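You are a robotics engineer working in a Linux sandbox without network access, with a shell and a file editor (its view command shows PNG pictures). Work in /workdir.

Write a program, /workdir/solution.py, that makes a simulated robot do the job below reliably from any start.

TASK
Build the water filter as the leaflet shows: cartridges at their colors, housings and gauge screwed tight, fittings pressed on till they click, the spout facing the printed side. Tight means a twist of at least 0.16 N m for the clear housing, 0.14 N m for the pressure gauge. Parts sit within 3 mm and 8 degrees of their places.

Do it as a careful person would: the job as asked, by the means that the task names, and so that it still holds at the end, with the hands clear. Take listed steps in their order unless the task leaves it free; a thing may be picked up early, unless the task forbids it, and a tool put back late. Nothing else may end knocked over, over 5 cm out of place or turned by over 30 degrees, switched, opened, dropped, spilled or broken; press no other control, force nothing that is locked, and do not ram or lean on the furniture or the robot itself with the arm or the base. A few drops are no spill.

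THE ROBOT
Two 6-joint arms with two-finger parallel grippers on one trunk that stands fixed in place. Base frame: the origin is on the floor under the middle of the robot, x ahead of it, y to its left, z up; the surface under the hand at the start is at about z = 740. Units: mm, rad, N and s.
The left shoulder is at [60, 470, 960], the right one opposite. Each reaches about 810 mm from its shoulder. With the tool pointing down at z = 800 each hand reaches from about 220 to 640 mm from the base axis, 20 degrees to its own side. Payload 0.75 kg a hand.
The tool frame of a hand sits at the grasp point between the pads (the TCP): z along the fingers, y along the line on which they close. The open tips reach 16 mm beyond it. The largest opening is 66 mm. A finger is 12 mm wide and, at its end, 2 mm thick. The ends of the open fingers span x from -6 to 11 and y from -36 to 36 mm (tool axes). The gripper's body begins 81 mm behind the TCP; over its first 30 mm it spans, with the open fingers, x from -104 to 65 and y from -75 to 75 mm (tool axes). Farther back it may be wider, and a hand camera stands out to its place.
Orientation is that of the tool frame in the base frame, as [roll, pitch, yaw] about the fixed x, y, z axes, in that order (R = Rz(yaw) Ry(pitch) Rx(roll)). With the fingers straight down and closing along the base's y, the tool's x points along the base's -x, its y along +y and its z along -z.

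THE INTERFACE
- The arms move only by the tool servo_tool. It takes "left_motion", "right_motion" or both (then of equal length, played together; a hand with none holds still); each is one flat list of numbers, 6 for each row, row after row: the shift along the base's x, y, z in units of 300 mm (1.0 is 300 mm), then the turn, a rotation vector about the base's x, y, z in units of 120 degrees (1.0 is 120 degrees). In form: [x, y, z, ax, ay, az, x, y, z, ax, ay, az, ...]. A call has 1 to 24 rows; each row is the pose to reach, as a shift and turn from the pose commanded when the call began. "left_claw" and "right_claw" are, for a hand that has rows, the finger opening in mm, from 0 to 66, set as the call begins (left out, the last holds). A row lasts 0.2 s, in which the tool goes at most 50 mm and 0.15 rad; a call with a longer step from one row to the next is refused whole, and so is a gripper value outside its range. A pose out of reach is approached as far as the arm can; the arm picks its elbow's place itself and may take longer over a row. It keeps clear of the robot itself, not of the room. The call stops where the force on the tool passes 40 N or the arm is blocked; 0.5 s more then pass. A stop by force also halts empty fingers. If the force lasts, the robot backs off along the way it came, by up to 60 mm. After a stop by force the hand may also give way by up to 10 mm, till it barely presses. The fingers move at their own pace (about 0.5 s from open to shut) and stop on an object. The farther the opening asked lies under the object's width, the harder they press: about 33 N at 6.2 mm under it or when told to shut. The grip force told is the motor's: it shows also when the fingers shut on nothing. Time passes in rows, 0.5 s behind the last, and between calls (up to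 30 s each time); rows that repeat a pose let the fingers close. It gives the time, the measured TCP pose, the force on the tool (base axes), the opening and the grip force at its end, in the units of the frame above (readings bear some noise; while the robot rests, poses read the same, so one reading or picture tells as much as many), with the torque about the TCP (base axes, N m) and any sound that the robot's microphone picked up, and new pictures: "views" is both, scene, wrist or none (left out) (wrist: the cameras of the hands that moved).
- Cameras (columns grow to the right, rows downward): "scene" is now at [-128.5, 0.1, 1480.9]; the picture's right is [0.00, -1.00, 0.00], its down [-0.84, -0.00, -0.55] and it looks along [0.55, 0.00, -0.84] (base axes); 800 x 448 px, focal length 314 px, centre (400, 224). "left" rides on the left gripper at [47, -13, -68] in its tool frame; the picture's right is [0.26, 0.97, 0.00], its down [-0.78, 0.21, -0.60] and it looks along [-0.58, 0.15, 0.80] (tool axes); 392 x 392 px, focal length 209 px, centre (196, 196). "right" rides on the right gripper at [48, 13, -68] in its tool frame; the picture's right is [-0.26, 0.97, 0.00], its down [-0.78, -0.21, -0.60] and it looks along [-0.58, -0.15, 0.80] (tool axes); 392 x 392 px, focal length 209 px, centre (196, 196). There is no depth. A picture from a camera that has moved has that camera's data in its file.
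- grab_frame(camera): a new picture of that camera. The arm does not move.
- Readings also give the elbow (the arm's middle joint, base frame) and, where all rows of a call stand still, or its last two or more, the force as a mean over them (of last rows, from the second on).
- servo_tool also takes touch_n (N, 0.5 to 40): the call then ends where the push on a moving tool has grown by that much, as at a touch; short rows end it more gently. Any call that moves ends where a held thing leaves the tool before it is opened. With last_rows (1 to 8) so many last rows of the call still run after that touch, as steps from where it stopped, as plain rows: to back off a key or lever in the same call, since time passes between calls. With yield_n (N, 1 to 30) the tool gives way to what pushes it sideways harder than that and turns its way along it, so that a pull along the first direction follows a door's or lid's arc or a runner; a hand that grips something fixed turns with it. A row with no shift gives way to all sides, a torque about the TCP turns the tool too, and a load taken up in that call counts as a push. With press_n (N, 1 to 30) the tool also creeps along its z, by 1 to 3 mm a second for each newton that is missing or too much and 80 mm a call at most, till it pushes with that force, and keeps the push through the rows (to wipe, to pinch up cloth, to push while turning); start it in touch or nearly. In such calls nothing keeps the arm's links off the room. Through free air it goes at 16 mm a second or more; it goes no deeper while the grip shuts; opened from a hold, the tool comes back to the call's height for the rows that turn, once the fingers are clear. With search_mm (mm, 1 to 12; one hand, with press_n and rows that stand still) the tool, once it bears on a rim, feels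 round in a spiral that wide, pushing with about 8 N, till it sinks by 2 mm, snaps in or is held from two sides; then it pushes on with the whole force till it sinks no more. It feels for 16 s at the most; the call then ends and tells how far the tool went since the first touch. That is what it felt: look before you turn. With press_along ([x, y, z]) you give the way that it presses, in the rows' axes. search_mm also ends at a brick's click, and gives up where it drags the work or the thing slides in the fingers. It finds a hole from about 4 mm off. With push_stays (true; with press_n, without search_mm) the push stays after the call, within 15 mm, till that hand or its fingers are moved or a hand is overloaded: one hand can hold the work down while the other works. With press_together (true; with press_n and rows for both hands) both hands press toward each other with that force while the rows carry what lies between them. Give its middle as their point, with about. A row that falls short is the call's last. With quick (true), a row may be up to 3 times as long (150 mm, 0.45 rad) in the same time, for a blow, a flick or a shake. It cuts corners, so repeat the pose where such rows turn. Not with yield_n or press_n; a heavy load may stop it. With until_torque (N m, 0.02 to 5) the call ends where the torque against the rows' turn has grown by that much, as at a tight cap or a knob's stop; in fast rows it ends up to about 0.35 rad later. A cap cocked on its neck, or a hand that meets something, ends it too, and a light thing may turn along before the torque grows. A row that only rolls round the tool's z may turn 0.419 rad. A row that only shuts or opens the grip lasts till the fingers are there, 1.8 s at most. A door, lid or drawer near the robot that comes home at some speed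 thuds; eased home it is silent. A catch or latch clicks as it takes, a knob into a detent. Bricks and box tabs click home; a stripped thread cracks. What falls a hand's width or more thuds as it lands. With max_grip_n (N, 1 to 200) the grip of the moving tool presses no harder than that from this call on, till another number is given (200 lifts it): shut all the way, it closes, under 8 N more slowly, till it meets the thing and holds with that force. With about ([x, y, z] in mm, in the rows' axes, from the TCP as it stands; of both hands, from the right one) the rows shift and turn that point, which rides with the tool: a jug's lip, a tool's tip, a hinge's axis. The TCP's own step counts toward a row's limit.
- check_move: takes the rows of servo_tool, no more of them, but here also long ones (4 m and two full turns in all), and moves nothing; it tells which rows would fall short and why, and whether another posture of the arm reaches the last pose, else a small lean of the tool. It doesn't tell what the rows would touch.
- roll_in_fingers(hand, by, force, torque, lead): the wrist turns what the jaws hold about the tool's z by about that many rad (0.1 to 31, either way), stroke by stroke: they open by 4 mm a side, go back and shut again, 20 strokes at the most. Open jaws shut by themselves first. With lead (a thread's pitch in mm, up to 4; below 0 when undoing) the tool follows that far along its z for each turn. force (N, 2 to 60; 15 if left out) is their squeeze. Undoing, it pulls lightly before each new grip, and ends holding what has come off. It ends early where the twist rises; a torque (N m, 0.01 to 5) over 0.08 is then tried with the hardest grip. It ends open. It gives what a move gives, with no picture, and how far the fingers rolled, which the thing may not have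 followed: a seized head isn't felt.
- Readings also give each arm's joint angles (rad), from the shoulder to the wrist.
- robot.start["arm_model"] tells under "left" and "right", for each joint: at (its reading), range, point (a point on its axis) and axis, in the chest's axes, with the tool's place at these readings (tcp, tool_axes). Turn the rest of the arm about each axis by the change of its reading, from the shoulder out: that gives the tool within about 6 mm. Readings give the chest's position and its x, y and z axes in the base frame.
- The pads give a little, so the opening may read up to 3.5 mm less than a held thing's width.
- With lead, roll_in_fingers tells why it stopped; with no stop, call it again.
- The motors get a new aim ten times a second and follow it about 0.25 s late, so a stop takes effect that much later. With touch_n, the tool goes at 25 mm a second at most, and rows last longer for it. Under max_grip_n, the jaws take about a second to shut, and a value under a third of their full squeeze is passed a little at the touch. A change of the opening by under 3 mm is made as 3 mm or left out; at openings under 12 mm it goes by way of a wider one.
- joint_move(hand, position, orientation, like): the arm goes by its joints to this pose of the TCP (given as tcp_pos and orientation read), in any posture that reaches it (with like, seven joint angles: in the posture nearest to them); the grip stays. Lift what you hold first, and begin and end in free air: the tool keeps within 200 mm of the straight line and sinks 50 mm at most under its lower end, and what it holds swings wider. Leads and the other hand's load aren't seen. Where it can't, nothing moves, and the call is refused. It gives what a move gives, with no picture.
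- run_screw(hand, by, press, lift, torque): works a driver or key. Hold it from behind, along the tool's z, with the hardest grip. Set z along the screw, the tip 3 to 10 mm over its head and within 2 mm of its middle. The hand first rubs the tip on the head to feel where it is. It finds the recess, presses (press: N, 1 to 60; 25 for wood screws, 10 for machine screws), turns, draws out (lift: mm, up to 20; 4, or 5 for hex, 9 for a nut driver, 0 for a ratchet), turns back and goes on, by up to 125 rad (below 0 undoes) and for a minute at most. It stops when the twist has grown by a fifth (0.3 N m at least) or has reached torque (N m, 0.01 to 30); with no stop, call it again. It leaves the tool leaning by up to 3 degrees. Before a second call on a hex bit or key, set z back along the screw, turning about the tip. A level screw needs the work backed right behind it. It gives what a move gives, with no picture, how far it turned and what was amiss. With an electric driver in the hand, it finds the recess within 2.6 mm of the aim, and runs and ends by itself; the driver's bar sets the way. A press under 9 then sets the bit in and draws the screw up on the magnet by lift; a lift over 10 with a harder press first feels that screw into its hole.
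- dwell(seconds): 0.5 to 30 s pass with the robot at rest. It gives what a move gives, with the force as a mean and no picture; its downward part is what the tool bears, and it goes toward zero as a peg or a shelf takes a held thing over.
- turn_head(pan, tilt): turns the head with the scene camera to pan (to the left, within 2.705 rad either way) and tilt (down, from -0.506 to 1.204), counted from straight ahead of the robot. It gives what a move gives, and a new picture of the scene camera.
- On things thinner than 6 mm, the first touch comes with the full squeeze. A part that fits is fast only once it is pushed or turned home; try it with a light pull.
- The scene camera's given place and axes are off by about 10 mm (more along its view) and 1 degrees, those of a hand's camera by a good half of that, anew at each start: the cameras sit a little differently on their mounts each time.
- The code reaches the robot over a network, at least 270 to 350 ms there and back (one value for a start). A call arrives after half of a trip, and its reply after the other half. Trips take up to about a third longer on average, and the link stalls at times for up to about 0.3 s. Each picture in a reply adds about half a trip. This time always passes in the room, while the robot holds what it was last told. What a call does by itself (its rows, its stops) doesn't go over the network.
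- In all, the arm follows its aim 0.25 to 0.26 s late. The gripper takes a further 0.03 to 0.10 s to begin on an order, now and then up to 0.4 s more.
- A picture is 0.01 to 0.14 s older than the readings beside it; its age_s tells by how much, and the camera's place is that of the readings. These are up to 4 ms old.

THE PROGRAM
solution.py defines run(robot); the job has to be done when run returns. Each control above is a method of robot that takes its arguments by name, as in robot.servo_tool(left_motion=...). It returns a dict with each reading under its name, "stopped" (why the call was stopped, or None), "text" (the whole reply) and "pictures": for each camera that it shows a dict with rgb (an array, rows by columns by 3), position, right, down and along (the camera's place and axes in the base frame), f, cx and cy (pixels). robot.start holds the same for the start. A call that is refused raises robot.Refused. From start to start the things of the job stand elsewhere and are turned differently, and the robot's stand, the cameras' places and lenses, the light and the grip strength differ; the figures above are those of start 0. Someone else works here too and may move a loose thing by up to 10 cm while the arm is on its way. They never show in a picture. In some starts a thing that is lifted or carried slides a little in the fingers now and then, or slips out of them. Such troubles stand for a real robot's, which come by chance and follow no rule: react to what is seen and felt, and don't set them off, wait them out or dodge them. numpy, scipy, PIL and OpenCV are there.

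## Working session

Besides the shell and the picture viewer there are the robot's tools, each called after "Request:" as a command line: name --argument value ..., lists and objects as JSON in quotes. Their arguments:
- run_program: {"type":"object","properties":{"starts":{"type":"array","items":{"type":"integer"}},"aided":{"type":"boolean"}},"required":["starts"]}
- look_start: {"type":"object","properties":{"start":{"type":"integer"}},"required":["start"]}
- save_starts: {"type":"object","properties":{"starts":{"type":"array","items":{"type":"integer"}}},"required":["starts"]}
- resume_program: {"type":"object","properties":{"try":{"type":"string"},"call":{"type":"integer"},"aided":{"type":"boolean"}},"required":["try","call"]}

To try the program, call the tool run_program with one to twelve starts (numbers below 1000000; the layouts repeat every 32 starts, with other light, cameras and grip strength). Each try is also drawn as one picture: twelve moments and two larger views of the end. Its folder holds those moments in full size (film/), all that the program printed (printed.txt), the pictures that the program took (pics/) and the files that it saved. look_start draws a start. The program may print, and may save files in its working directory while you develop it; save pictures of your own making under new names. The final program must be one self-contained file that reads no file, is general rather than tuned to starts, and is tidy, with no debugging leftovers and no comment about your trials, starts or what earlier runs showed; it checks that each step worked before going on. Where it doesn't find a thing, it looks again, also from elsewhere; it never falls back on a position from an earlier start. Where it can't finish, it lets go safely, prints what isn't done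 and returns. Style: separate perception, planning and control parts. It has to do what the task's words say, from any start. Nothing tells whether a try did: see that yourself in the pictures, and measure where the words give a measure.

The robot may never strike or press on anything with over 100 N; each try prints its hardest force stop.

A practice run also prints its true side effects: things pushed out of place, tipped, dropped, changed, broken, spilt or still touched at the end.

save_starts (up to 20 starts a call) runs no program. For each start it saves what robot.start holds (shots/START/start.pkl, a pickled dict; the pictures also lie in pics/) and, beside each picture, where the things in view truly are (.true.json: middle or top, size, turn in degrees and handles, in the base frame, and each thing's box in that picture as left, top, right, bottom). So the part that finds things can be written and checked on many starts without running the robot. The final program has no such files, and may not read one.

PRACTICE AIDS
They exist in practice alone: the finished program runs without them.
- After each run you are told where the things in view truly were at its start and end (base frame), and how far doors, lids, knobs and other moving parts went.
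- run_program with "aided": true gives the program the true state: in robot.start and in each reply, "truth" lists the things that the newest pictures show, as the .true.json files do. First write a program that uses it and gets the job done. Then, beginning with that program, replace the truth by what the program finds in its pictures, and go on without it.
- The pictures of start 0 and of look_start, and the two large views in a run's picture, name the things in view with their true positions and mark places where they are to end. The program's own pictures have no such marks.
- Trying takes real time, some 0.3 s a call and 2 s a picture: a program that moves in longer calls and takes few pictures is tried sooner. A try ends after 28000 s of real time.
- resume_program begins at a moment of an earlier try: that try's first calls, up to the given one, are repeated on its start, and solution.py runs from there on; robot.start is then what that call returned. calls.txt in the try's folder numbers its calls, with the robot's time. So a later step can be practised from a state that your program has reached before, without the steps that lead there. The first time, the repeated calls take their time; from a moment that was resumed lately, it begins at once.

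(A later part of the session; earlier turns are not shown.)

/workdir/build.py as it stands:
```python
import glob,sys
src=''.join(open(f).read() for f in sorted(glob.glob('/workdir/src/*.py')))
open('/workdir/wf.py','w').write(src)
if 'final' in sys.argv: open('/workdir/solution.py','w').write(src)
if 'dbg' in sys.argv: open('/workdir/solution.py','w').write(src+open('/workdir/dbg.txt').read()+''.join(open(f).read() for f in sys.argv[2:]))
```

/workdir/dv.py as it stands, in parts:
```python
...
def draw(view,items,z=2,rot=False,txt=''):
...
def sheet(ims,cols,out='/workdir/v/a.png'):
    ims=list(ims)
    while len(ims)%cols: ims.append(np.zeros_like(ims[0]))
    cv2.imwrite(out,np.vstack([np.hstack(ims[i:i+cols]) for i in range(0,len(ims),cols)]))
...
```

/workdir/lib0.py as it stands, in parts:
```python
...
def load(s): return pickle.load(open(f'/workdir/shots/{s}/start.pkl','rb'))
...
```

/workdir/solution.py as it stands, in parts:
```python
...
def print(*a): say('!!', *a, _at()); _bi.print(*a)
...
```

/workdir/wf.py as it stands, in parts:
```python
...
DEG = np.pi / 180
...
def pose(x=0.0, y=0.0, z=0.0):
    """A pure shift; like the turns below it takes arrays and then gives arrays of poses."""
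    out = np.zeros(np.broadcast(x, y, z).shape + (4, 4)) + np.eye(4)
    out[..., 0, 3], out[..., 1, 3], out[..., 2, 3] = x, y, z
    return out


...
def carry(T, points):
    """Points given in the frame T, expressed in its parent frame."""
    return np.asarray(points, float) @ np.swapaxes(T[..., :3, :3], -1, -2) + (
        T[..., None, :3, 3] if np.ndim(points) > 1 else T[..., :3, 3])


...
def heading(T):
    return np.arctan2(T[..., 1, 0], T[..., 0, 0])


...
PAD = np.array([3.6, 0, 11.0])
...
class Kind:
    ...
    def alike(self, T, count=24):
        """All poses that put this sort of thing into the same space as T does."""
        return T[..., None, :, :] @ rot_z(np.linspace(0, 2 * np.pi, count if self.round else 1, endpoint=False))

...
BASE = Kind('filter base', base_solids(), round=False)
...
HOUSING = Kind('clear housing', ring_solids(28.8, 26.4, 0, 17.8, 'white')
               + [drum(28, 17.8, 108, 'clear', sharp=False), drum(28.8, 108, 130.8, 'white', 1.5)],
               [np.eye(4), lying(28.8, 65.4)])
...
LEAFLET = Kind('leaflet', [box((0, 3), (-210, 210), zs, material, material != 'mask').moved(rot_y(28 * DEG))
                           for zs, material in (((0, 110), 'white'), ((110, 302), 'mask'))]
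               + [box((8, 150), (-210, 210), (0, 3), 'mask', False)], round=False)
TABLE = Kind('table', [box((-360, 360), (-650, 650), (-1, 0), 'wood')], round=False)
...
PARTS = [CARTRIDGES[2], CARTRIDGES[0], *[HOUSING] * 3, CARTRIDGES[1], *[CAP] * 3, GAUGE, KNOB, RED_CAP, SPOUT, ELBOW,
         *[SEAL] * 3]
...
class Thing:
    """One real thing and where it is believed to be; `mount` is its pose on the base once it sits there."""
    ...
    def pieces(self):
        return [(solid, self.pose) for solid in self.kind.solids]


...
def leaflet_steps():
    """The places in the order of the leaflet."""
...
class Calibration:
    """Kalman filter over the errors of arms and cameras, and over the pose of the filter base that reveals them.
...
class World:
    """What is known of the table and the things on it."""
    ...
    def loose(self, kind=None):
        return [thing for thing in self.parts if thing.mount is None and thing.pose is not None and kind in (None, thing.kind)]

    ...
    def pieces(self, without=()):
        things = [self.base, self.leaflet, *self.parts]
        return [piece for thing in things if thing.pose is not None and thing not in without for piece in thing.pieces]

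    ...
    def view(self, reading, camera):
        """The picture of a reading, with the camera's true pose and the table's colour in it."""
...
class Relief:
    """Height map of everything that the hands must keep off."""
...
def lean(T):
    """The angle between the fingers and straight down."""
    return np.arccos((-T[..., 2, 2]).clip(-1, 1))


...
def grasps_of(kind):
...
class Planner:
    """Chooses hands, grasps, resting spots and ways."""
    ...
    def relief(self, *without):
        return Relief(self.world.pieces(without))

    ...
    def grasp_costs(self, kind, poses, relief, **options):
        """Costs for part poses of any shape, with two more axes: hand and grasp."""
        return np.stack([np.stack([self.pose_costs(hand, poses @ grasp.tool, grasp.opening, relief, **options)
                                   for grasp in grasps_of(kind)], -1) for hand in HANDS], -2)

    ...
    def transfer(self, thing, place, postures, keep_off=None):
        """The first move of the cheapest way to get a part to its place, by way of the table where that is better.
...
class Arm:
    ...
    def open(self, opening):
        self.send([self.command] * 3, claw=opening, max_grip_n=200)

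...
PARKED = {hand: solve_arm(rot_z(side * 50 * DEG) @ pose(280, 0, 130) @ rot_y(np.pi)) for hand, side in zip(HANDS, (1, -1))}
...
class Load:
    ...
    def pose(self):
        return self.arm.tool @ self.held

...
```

View /workdir/runs/026_start0/film.png

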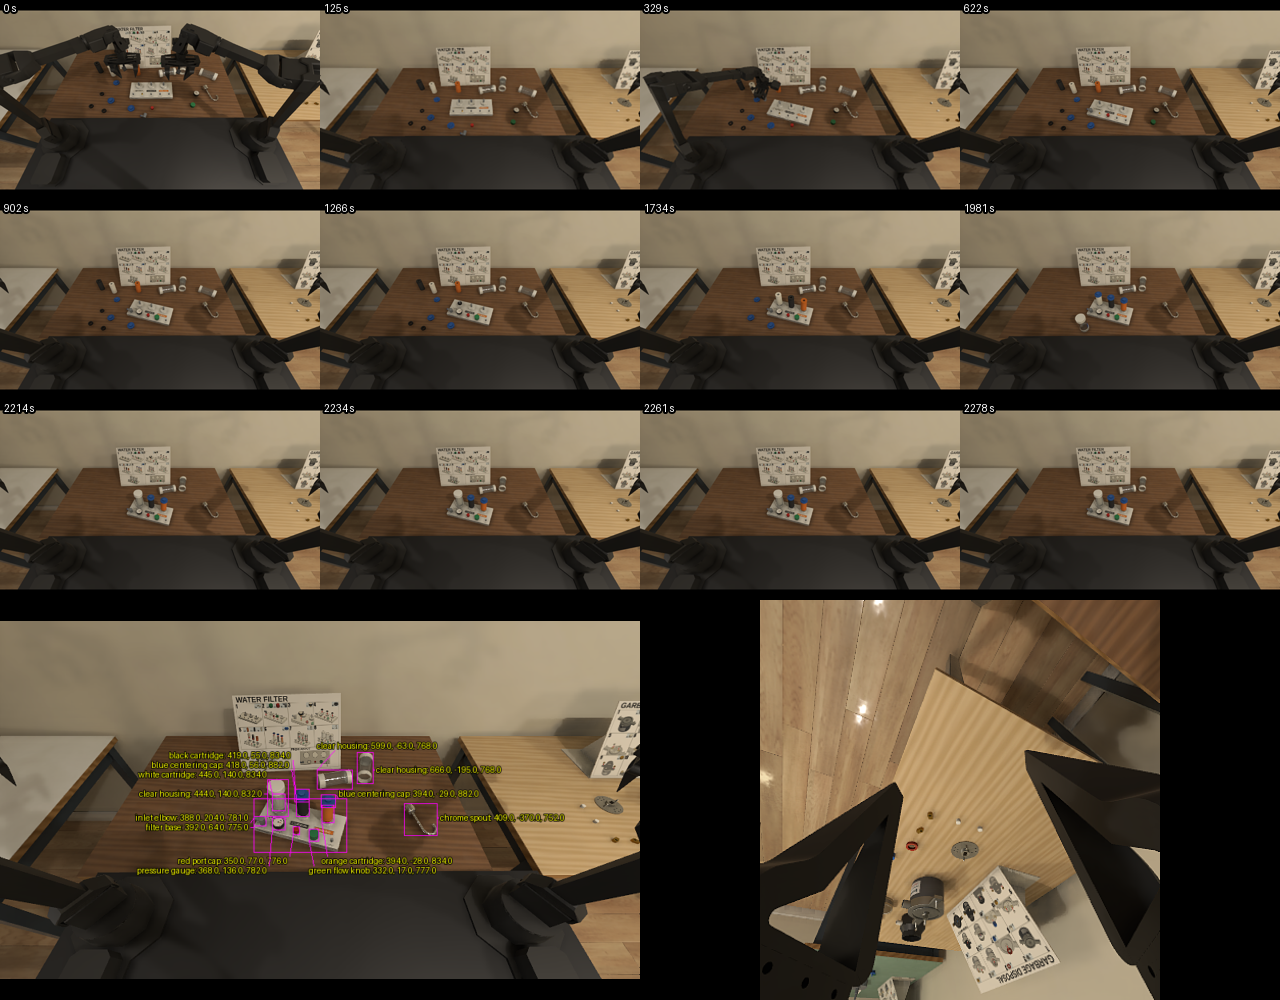

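```bash
cd /workdir && python3 - <<'E'
import pickle,glob,numpy as np
np.set_printoptions(precision=2,suppress=True,linewidth=170)
for f in sorted(glob.glob('runs/026_start0/s[0-9]*.pkl'),key=lambda f:int(f.split('/s')[-1][:-4]))[:24:2]:
    st,pl,a=pickle.load(open(f,'rb')); print(f.split('/')[-1],np.degrees(a['left'][1]).ravel(),'%.1f'%a['left'][2], np.degrees(a['right'][1])[:,1:3].ravel())
E
```

```text
s67.pkl [-0.01 -0.1  -0.18 -0.02  0.13 -0.01  0.06  0.1   0.01  0.02 -0.03 -0.09] 3.7 [ 0.04  0.02 -0.   -0.03]
s127.pkl [ 0.01 -0.13 -0.11 -0.1  -0.01 -0.    0.08  0.09 -0.03  0.07 -0.02  0.06] 4.2 [ 0.04  0.02 -0.   -0.03]
s295.pkl [ 0.01 -0.09  0.14 -0.02  0.04 -0.    0.03  0.17 -0.19  0.05 -0.18  0.05] 4.0 [ 0.04  0.02 -0.   -0.03]
s397.pkl [ 0.01 -0.07  0.19 -0.01  0.02 -0.    0.08  0.12 -0.15  0.05 -0.19  0.07] 3.8 [ 0.04 -0.   -0.01 -0.02]
s498.pkl [ 0.01  0.    0.27 -0.01  0.01 -0.    0.08  0.1  -0.1   0.05 -0.22  0.07] 4.1 [ 0.02 -0.01  0.06 -0.13]
s770.pkl [ 0.06  0.42  0.99 -0.64 -0.52  0.07  0.43  0.79  0.69  0.05 -0.66  1.04] 3.8 [ 0.02 -0.01  0.06 -0.13]
s910.pkl [ 0.05  0.05  0.91 -0.87 -1.06  0.2   0.66  0.83  0.86  0.08 -0.61  1.02] 5.7 [ 0.02 -0.01  0.06 -0.13]
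s991.pkl [ 0.01 -0.01  0.68 -0.79 -0.29  0.18  0.58  0.44  0.21  0.05 -0.43  0.8 ] 4.3 [ 0.02 -0.01  0.06 -0.13]
s1069.pkl [ 0.03 -0.03  0.46 -0.72  0.15  0.08  0.43  0.14 -0.21 -0.02 -0.22  0.8 ] 3.7 [ 0.02 -0.01  0.06 -0.13]
s1132.pkl [-0.01  0.05  0.21 -0.72  0.33  0.11  0.35  0.18 -0.36 -0.07  0.01  0.8 ] 4.1 [ 0.02 -0.01  0.06 -0.13]
s1210.pkl [-0.05  0.06  0.18 -0.65  0.22  0.01  0.25  0.11 -0.23 -0.04  0.01  0.58] 4.8 [-0.03 -0.06 -0.11 -0.08]
s1354.pkl [-0.09  0.12  0.23 -0.65  0.04  0.    0.25 -0.    0.    0.   -0.02  0.58] 4.6 [-0.02 -0.06 -0.11 -0.13]
```

```bash
cd /workdir && cat >> dv.py <<'E'
def restore(st):
    W=World.__new__(World); c=W.calibration=Calibration.__new__(Calibration); c.state,c.covariance,c.mounts=st['cal']
    W.table=Thing(TABLE,st['table']); W.leaflet=Thing(LEAFLET,st['leaflet']); W.base=Thing(BASE,st['base']); W.refuted=[]; W.wood=st['wood']
    W.parts=[Thing(k,*p) for k,p in zip(PARTS,st['parts'])]; return W
def rundir(r): return glob.glob('/workdir/runs/%s'%(r if '_' in str(r) else '%03d_*'%int(r)))[0]
def pic(r,n):
    o,st=pickle.load(open(rundir(r)+'/p%03d.pkl'%n,'rb')); W=restore(st); return W,W.view(o,list(o['pictures'])[0]),o
def snap(r,n):
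    st,pl,a=pickle.load(open(rundir(r)+'/s%d.pkl'%n,'rb')); W=restore(st); P=leaflet_steps()
    for p,(i,d) in zip(P,pl): p.part,p.done=None if i is None else W.parts[i],d
    return W,P
def park(h): return PARKED[h]
E
cat > sp.py <<'E'
# show pictures: sp.py run cols zoom n...
from dv import *
r=sys.argv[1]; z=float(sys.argv[3]); ims=[]
for n in sys.argv[4:]:
    W,v,o=pic(r,int(n.rstrip('o'))); ims.append(draw(v,[(t.kind.solids,t.pose,W.pieces([t])+v.screens) for t in W.parts+[W.base] if t.pose is not None and n[-1]=='o'],z,rot=v.size[0]<500,txt=n))
sheet(ims,int(sys.argv[2]))
E
python3 sp.py 26 4 1.2 61 62 65 75 33 110 129 125
cat > t10.py <<'E'
from dv import *
W,pl=snap(26,1354); P=Planner(W); print(W.leaflet.pose[:2,3],heading(W.leaflet.pose)/DEG)
import wf
for th in W.loose(HOUSING):
    print(th.pose[:3,3],th.pose[:3,2],th.rest)
    for name,rel in(('all',P.relief(th)),('noleaf',P.relief(th,W.leaflet)),('none',Relief([]))):
        c=P.grasp_costs(HOUSING,HOUSING.alike(th.pose),rel); G=grasps_of(HOUSING)
        print(name,[(h,round(carry(G[g].tool,PAD)[2]),round(lean(G[g].tool)/DEG),round(c[:,h,g].min(),1)) for h,g in np.argwhere(np.isfinite(c.min(0)))][:12])
    m=P.transfer(th,pl[14],PARKED); print(m and (m.cost,m.rest))
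E
python3 t10.py | sed 's/np.int64//g; s/np.float64//g'
```

```text
[681.82 114.39] 2.8870329628501015
[ 604.94 -184.06  768.8 ] [ 0.98 -0.17  0.  ] 1
all [((1), 92, 130, (1.5)), ((1), 92, 120, (1.1)), ((1), 92, 120, (2.5)), ((1), 62, 130, (2.0)), ((1), 62, 120, (1.1)), ((1), 62, 110, (0.9)), ((1), 62, 110, (0.9)), ((1), 62, 120, (1.0)), ((1), 62, 130, (1.5)), ((1), 32, 120, (1.6)), ((1), 32, 110, (0.8)), ((1), 32, 100, (0.8))]
noleaf [((1), 92, 130, (1.5)), ((1), 92, 120, (1.1)), ((1), 92, 120, (2.5)), ((1), 62, 130, (2.0)), ((1), 62, 120, (1.1)), ((1), 62, 110, (0.9)), ((1), 62, 110, (0.9)), ((1), 62, 120, (1.0)), ((1), 62, 130, (1.5)), ((1), 32, 120, (1.6)), ((1), 32, 110, (0.8)), ((1), 32, 100, (0.8))]
none [((1), 92, 130, (1.5)), ((1), 92, 120, (1.1)), ((1), 92, 120, (2.5)), ((1), 62, 130, (0.9)), ((1), 62, 120, (1.1)), ((1), 62, 110, (0.9)), ((1), 62, 110, (0.9)), ((1), 62, 120, (1.0)), ((1), 62, 130, (0.9)), ((1), 32, 130, (1.0)), ((1), 32, 120, (0.6)), ((1), 32, 110, (0.5))]
None
[ 618.2  -128.55  768.8 ] [-0.22  0.98  0.  ] 1
all [((1), 92, 110, (2.8)), ((1), 92, 110, (2.3)), ((1), 92, 120, (2.5)), ((1), 62, 110, (2.7)), ((1), 62, 100, (2.1)), ((1), 62, 100, (2.1)), ((1), 62, 110, (2.2)), ((1), 62, 120, (3.0)), ((1), 32, 130, (3.4)), ((1), 32, 120, (3.0)), ((1), 32, 110, (2.3)), ((1), 32, 100, (2.1))]
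noleaf [((1), 92, 110, (2.8)), ((1), 92, 110, (2.3)), ((1), 92, 120, (2.5)), ((1), 62, 110, (2.7)), ((1), 62, 100, (2.1)), ((1), 62, 100, (2.1)), ((1), 62, 110, (2.2)), ((1), 62, 120, (3.0)), ((1), 32, 130, (3.4)), ((1), 32, 120, (3.0)), ((1), 32, 110, (2.3)), ((1), 32, 100, (2.1))]
none [((1), 92, 120, (2.5)), ((1), 92, 110, (2.3)), ((1), 92, 110, (2.3)), ((1), 92, 120, (2.5)), ((1), 62, 130, (2.9)), ((1), 62, 120, (2.5)), ((1), 62, 110, (2.2)), ((1), 62, 100, (2.1)), ((1), 62, 100, (2.1)), ((1), 62, 110, (2.2)), ((1), 62, 120, (2.5)), ((1), 62, 130, (2.9))]
None
```

View /workdir/v/a.png

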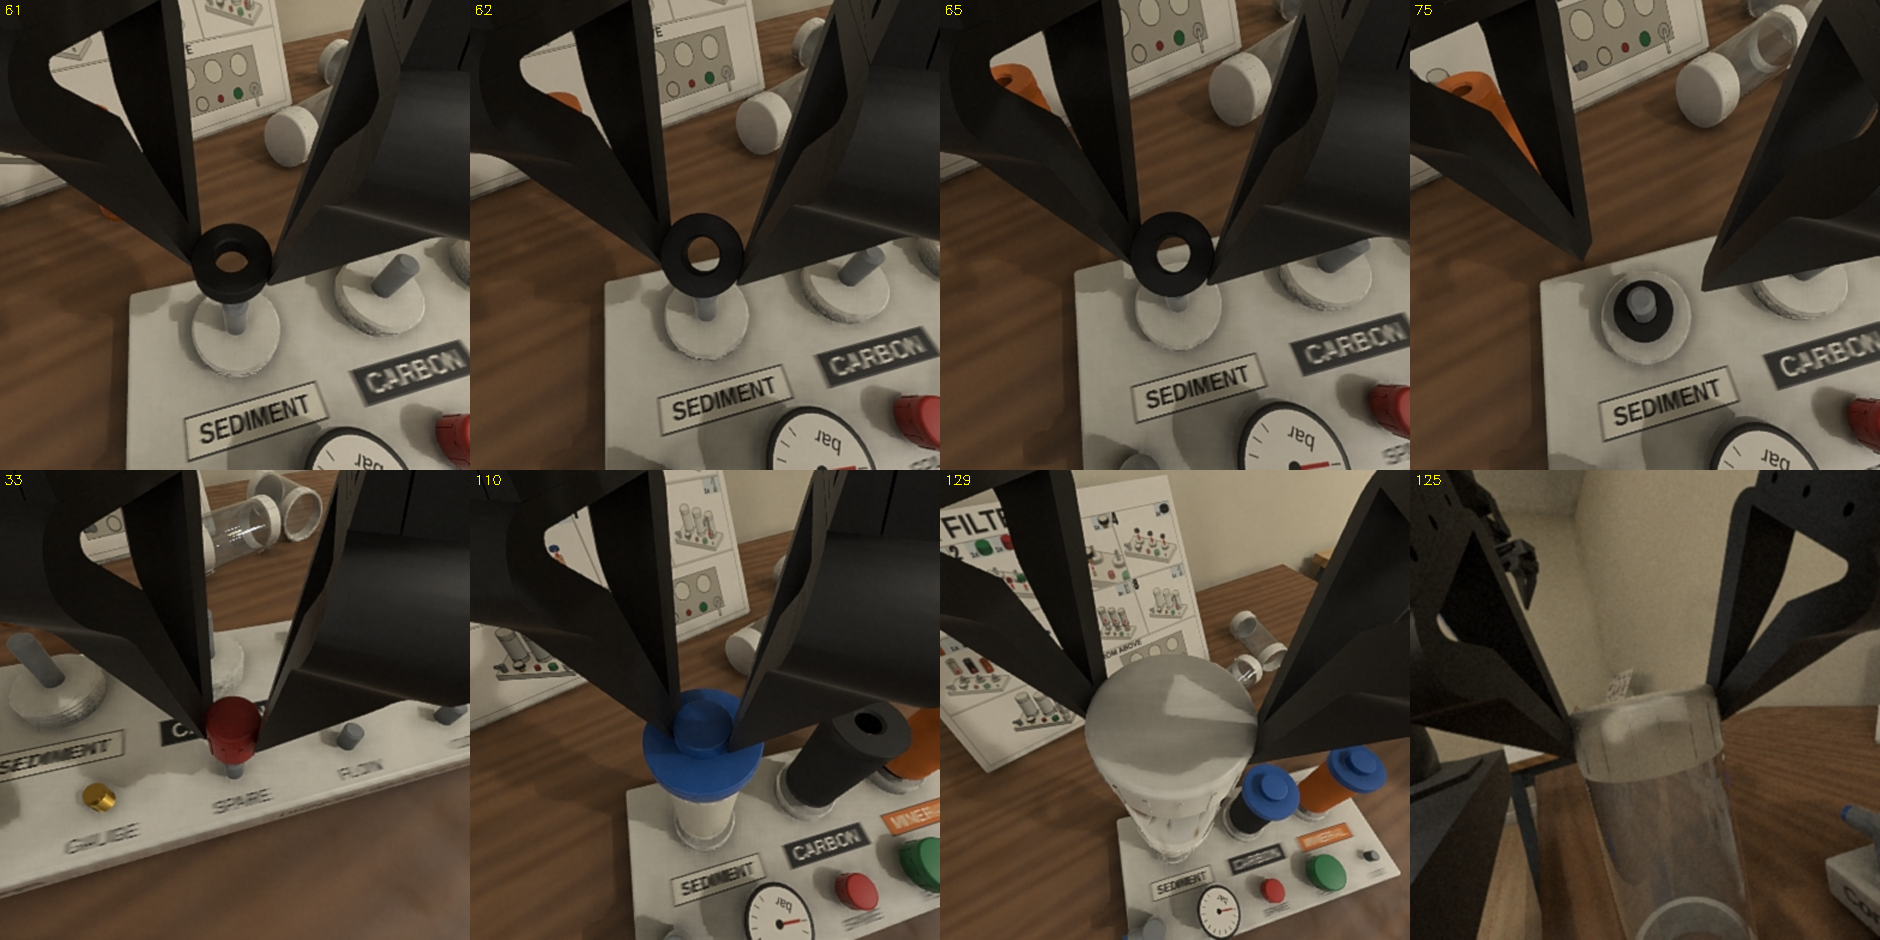

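```bash
cd /workdir && wc -l src/*.py && cat build.py && cat dbg.txt
```

```text
   119 src/00_geometry.py
   141 src/10_models.py
   138 src/12_parts.py
   303 src/20_view.py
    91 src/22_calibration.py
   197 src/24_world.py
   124 src/30_space.py
   260 src/32_planner.py
   260 src/40_control.py
   449 src/50_job.py
  2082 total
import glob,sys
src=''.join(open(f).read() for f in sorted(glob.glob('/workdir/src/*.py')))
open('/workdir/wf.py','w').write(src)
if 'final' in sys.argv: open('/workdir/solution.py','w').write(src)
if 'dbg' in sys.argv: open('/workdir/solution.py','w').write(src+open('/workdir/dbg.txt').read()+''.join(open(f).read() for f in sys.argv[2:]))


# ---------------- DEBUG TAIL
import pickle as _pk, time as _tm, traceback as _tb, os as _os, builtins as _bi
np.set_printoptions(precision=1, suppress=True, linewidth=200)
_OUT = None
def say(*a): _bi.print(*a, file=_OUT, flush=True)
_NAMES = {'blue cap': 'blue centering cap'}
_S = dict(job=None, n=0, truth=[], pic=0, t0=0)
def _truth(kind, p):
    T = [t for t in _S['truth'] if t['name'] == _NAMES.get(kind.name, kind.name)]
    return min(T, key=lambda t: length(np.array(t['centre']) - p)) if T else None
def _terr(kind, T):
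    c = carry(T, (0, 0, kind.height / 2)); t = _truth(kind, c)
    if t is None or length(np.array(t['centre']) - c) > 60: return 'notruth'
    return 'est-true %s tilt %s/%.0f' % (c - t['centre'] - _S.get('off', 0), t.get('tilt'), np.arccos(np.clip(T[2, 2], -1, 1)) / DEG)
def _wrap(cls, name, after=None, before=None):
    f = getattr(cls, name)
    def g(*a, **k):
        if before: before(*a, **k)
        r = f(*a, **k)
        if after: after(r, *a, **k)
        return r
    setattr(cls, name, staticmethod(g) if isinstance(cls.__dict__[name], staticmethod) else g)
def _state():
    w = _S['job'].world; c = w.calibration
    return dict(cal=(c.state.copy(), c.covariance.copy(), c.mounts), table=w.table.pose, leaflet=w.leaflet.pose, base=w.base.pose,
                parts=[(t.pose, t.rest, t.doubt, None if t.mount is None else t.mount.copy()) for t in w.parts], wood=dict(w.wood))
def _call(r, link, control, **k):
    _S['n'] += 1
    if r.get('truth'): _S['truth'] = r['truth']
    if r.get('heard'): say('      heard', r['heard'])
    if r.get('stopped'): say('      STOP', r['stopped'][:90])
    if 'out of reach' in r['text']: say('      REACH', [l for l in r['text'].split('\n') if 'out of reach' in l])
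    if r.get('pictures') and _S['job']:
        _S['pic'] += 1; _pk.dump((r, _state()), open('p%03d.pkl' % _S['pic'], 'wb'))
_wrap(Link, 'call', _call)
def _at(): return '[%d p%d %.0fs]' % (_S['n'], _S['pic'], _tm.time() - _S['t0'])
def _fs(f): return 'FAIL' if f is None else 'share %.2f n%d' % (f.share, f.points)
_wrap(World, 'refine', lambda r, w, v, t, rad: say('    refine p%d' % _S['pic'], t.kind.name, 'r%.0f' % rad, _fs(r), t.spot[:2, 3], 'rest', t.rest, _terr(t.kind, t.pose)))
_wrap(World, 'measure', lambda r, w, v, t, c, **k: say('    measure p%d' % _S['pic'], t.kind.name, _fs(r), '' if r is None else '%s %s' % (between(t.pose, r.pose) / np.repeat((1, DEG), 3), _terr(t.kind, r.pose))))
def _ob(w, *a, **k): _S['b'] = w.calibration.base
def _oa(r, w, v, *a, **k):
    t = _truth(BASE, w.base.pose[:3, 3]); b = w.base.pose
    if r and t and length(v.camera[:3, 3] - b[:3, 3]) < 500: _S['off'] = np.r_[b[:2, 3] - t['centre'][:2], 0]
    if not _S.get('quiet'): say('    base p%d' % _S['pic'], _fs(_S.get('fit')) if r else 'FAIL ' + _fs(_S.get('fit')), 'moved', between(_S['b'], b)[[0, 1, 5]] / (1, 1, DEG), '' if t is None else 'est-true %s %.1f' % (b[:2, 3] - t['centre'][:2], wrapped(heading(b) - t['yaw'] * DEG) / DEG))
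_wrap(World, 'observe_base', _oa, _ob)
_wrap(View, 'fit', lambda r, *a, **k: _S.update(fit=r))
_wrap(World, 'calibrate', lambda r, *a: (_S.update(quiet=0), say('  calibrated', r, _at())), lambda *a: _S.update(quiet=1))
def _db(w, *a): _S['miss'] = w.missing()
_wrap(World, 'discover', lambda r, w, *a: _S['miss'] and say('    discover p%d' % _S['pic'], [(t.kind.name, None if t.pose is None else t.spot[:2, 3].round().tolist()) for t in _S['miss']] if len(_S['miss']) < 9 else [t.kind.name for t in w.missing()]), _db)
def _mv(j, t, m):
    T = t.pose @ m.turn @ m.grasp.tool
    say('  pick', t.kind.name, m.hand, 'cost %.1f' % m.cost, 'grasp', grasps_of(t.kind).index(m.grasp), 'w', m.grasp.width, 'lean %.0f>%.0f' % (lean(T) / DEG, lean(m.target @ m.grasp.tool) / DEG), 'to', m.target[:2, 3], 'rest', m.rest, _at())
_wrap(Job, 'pick', None, _mv)
_wrap(Job, 'close_on', lambda r, j, a, T, g: say('    gripped w %.1f err' % a.width, a.error(T, PAD) / np.repeat((1, DEG), 3), 'q', (a.q / DEG).round(), _at()))
def _snap(j, p):
    say('STEP', p, 'part' if p.part else '', _at())
    _pk.dump((_state(), [(None if q.part is None else j.world.parts.index(q.part), q.done) for q in j.places], {h: (a.command, a.bias, a.drag) for h, a in j.arms.items()}), open('s%d.pkl' % _S['n'], 'wb'))
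_wrap(Job, 'advance', None, _snap)
_wrap(Job, 'drag', lambda r, j, way, h, g: say('    dragged', between(way[-1], j.world.base.pose) / np.repeat((1, DEG), 3), _at()), lambda j, way, h, g: say('  drag', h, way[0][:2, 3], way[-1][:2, 3], 'turn %.0f' % (wrapped(heading(way[-1]) - heading(way[0])) / DEG), 'lean %.0f' % (lean(g.tool) / DEG), _at()))
_wrap(Arm, 'enter', lambda r, a, T, p, d: say('    enter left %.1f' % r, a.error(T, p) / np.repeat((1, DEG), 3), 'F %.1f' % a.bearing(), 'q', (a.q / DEG).round(), _at()))
_wrap(Arm, 'glide', lambda r, a, T, p, *x: say('    glide left %.1f' % r, a.error(T, p) / np.repeat((1, DEG), 3), 'F %.1f' % a.bearing(), _at()))
_wrap(Job, 'press', lambda r, j, a, p, m: say('    press', r, 'dz %.1f F %.1f' % (a.tool[2, 3] - _S['z'], a.bearing()), _at()), lambda j, a, p, m: _S.update(z=a.tool[2, 3]))
_wrap(Job, 'tighten', lambda r, a: say('    tighten', r, 'tw %.2f' % a.twisting(), 'M', a.read('wrist_torque')[2], 'turn %.1f' % ((a.q[5] - _S['z']) / DEG), 'total %.2f' % (_S.pop('roll', 0) / 2 / np.pi), _at()), lambda a: _S.update(z=a.q[5]))
_wrap(Arm, 'roll', lambda r, a, ang, *x, **k: k and _S.update(roll=_S.get('roll', 0) + a.q[5] - _S['q6']), lambda a, *x, **k: _S.update(q6=a.q[5]))
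def print(*a): say('!!', *a, _at()); _bi.print(*a)
def run(robot):
    global _OUT
    _OUT = open('t.txt', 'w'); _S['t0'] = _tm.time()
    try:
        job = _S['job'] = Job(robot)
        SETUP(job)
        job.run()
    except Exception:
        say(_tb.format_exc()); _bi.print('CRASH')
def SETUP(job): pass
```

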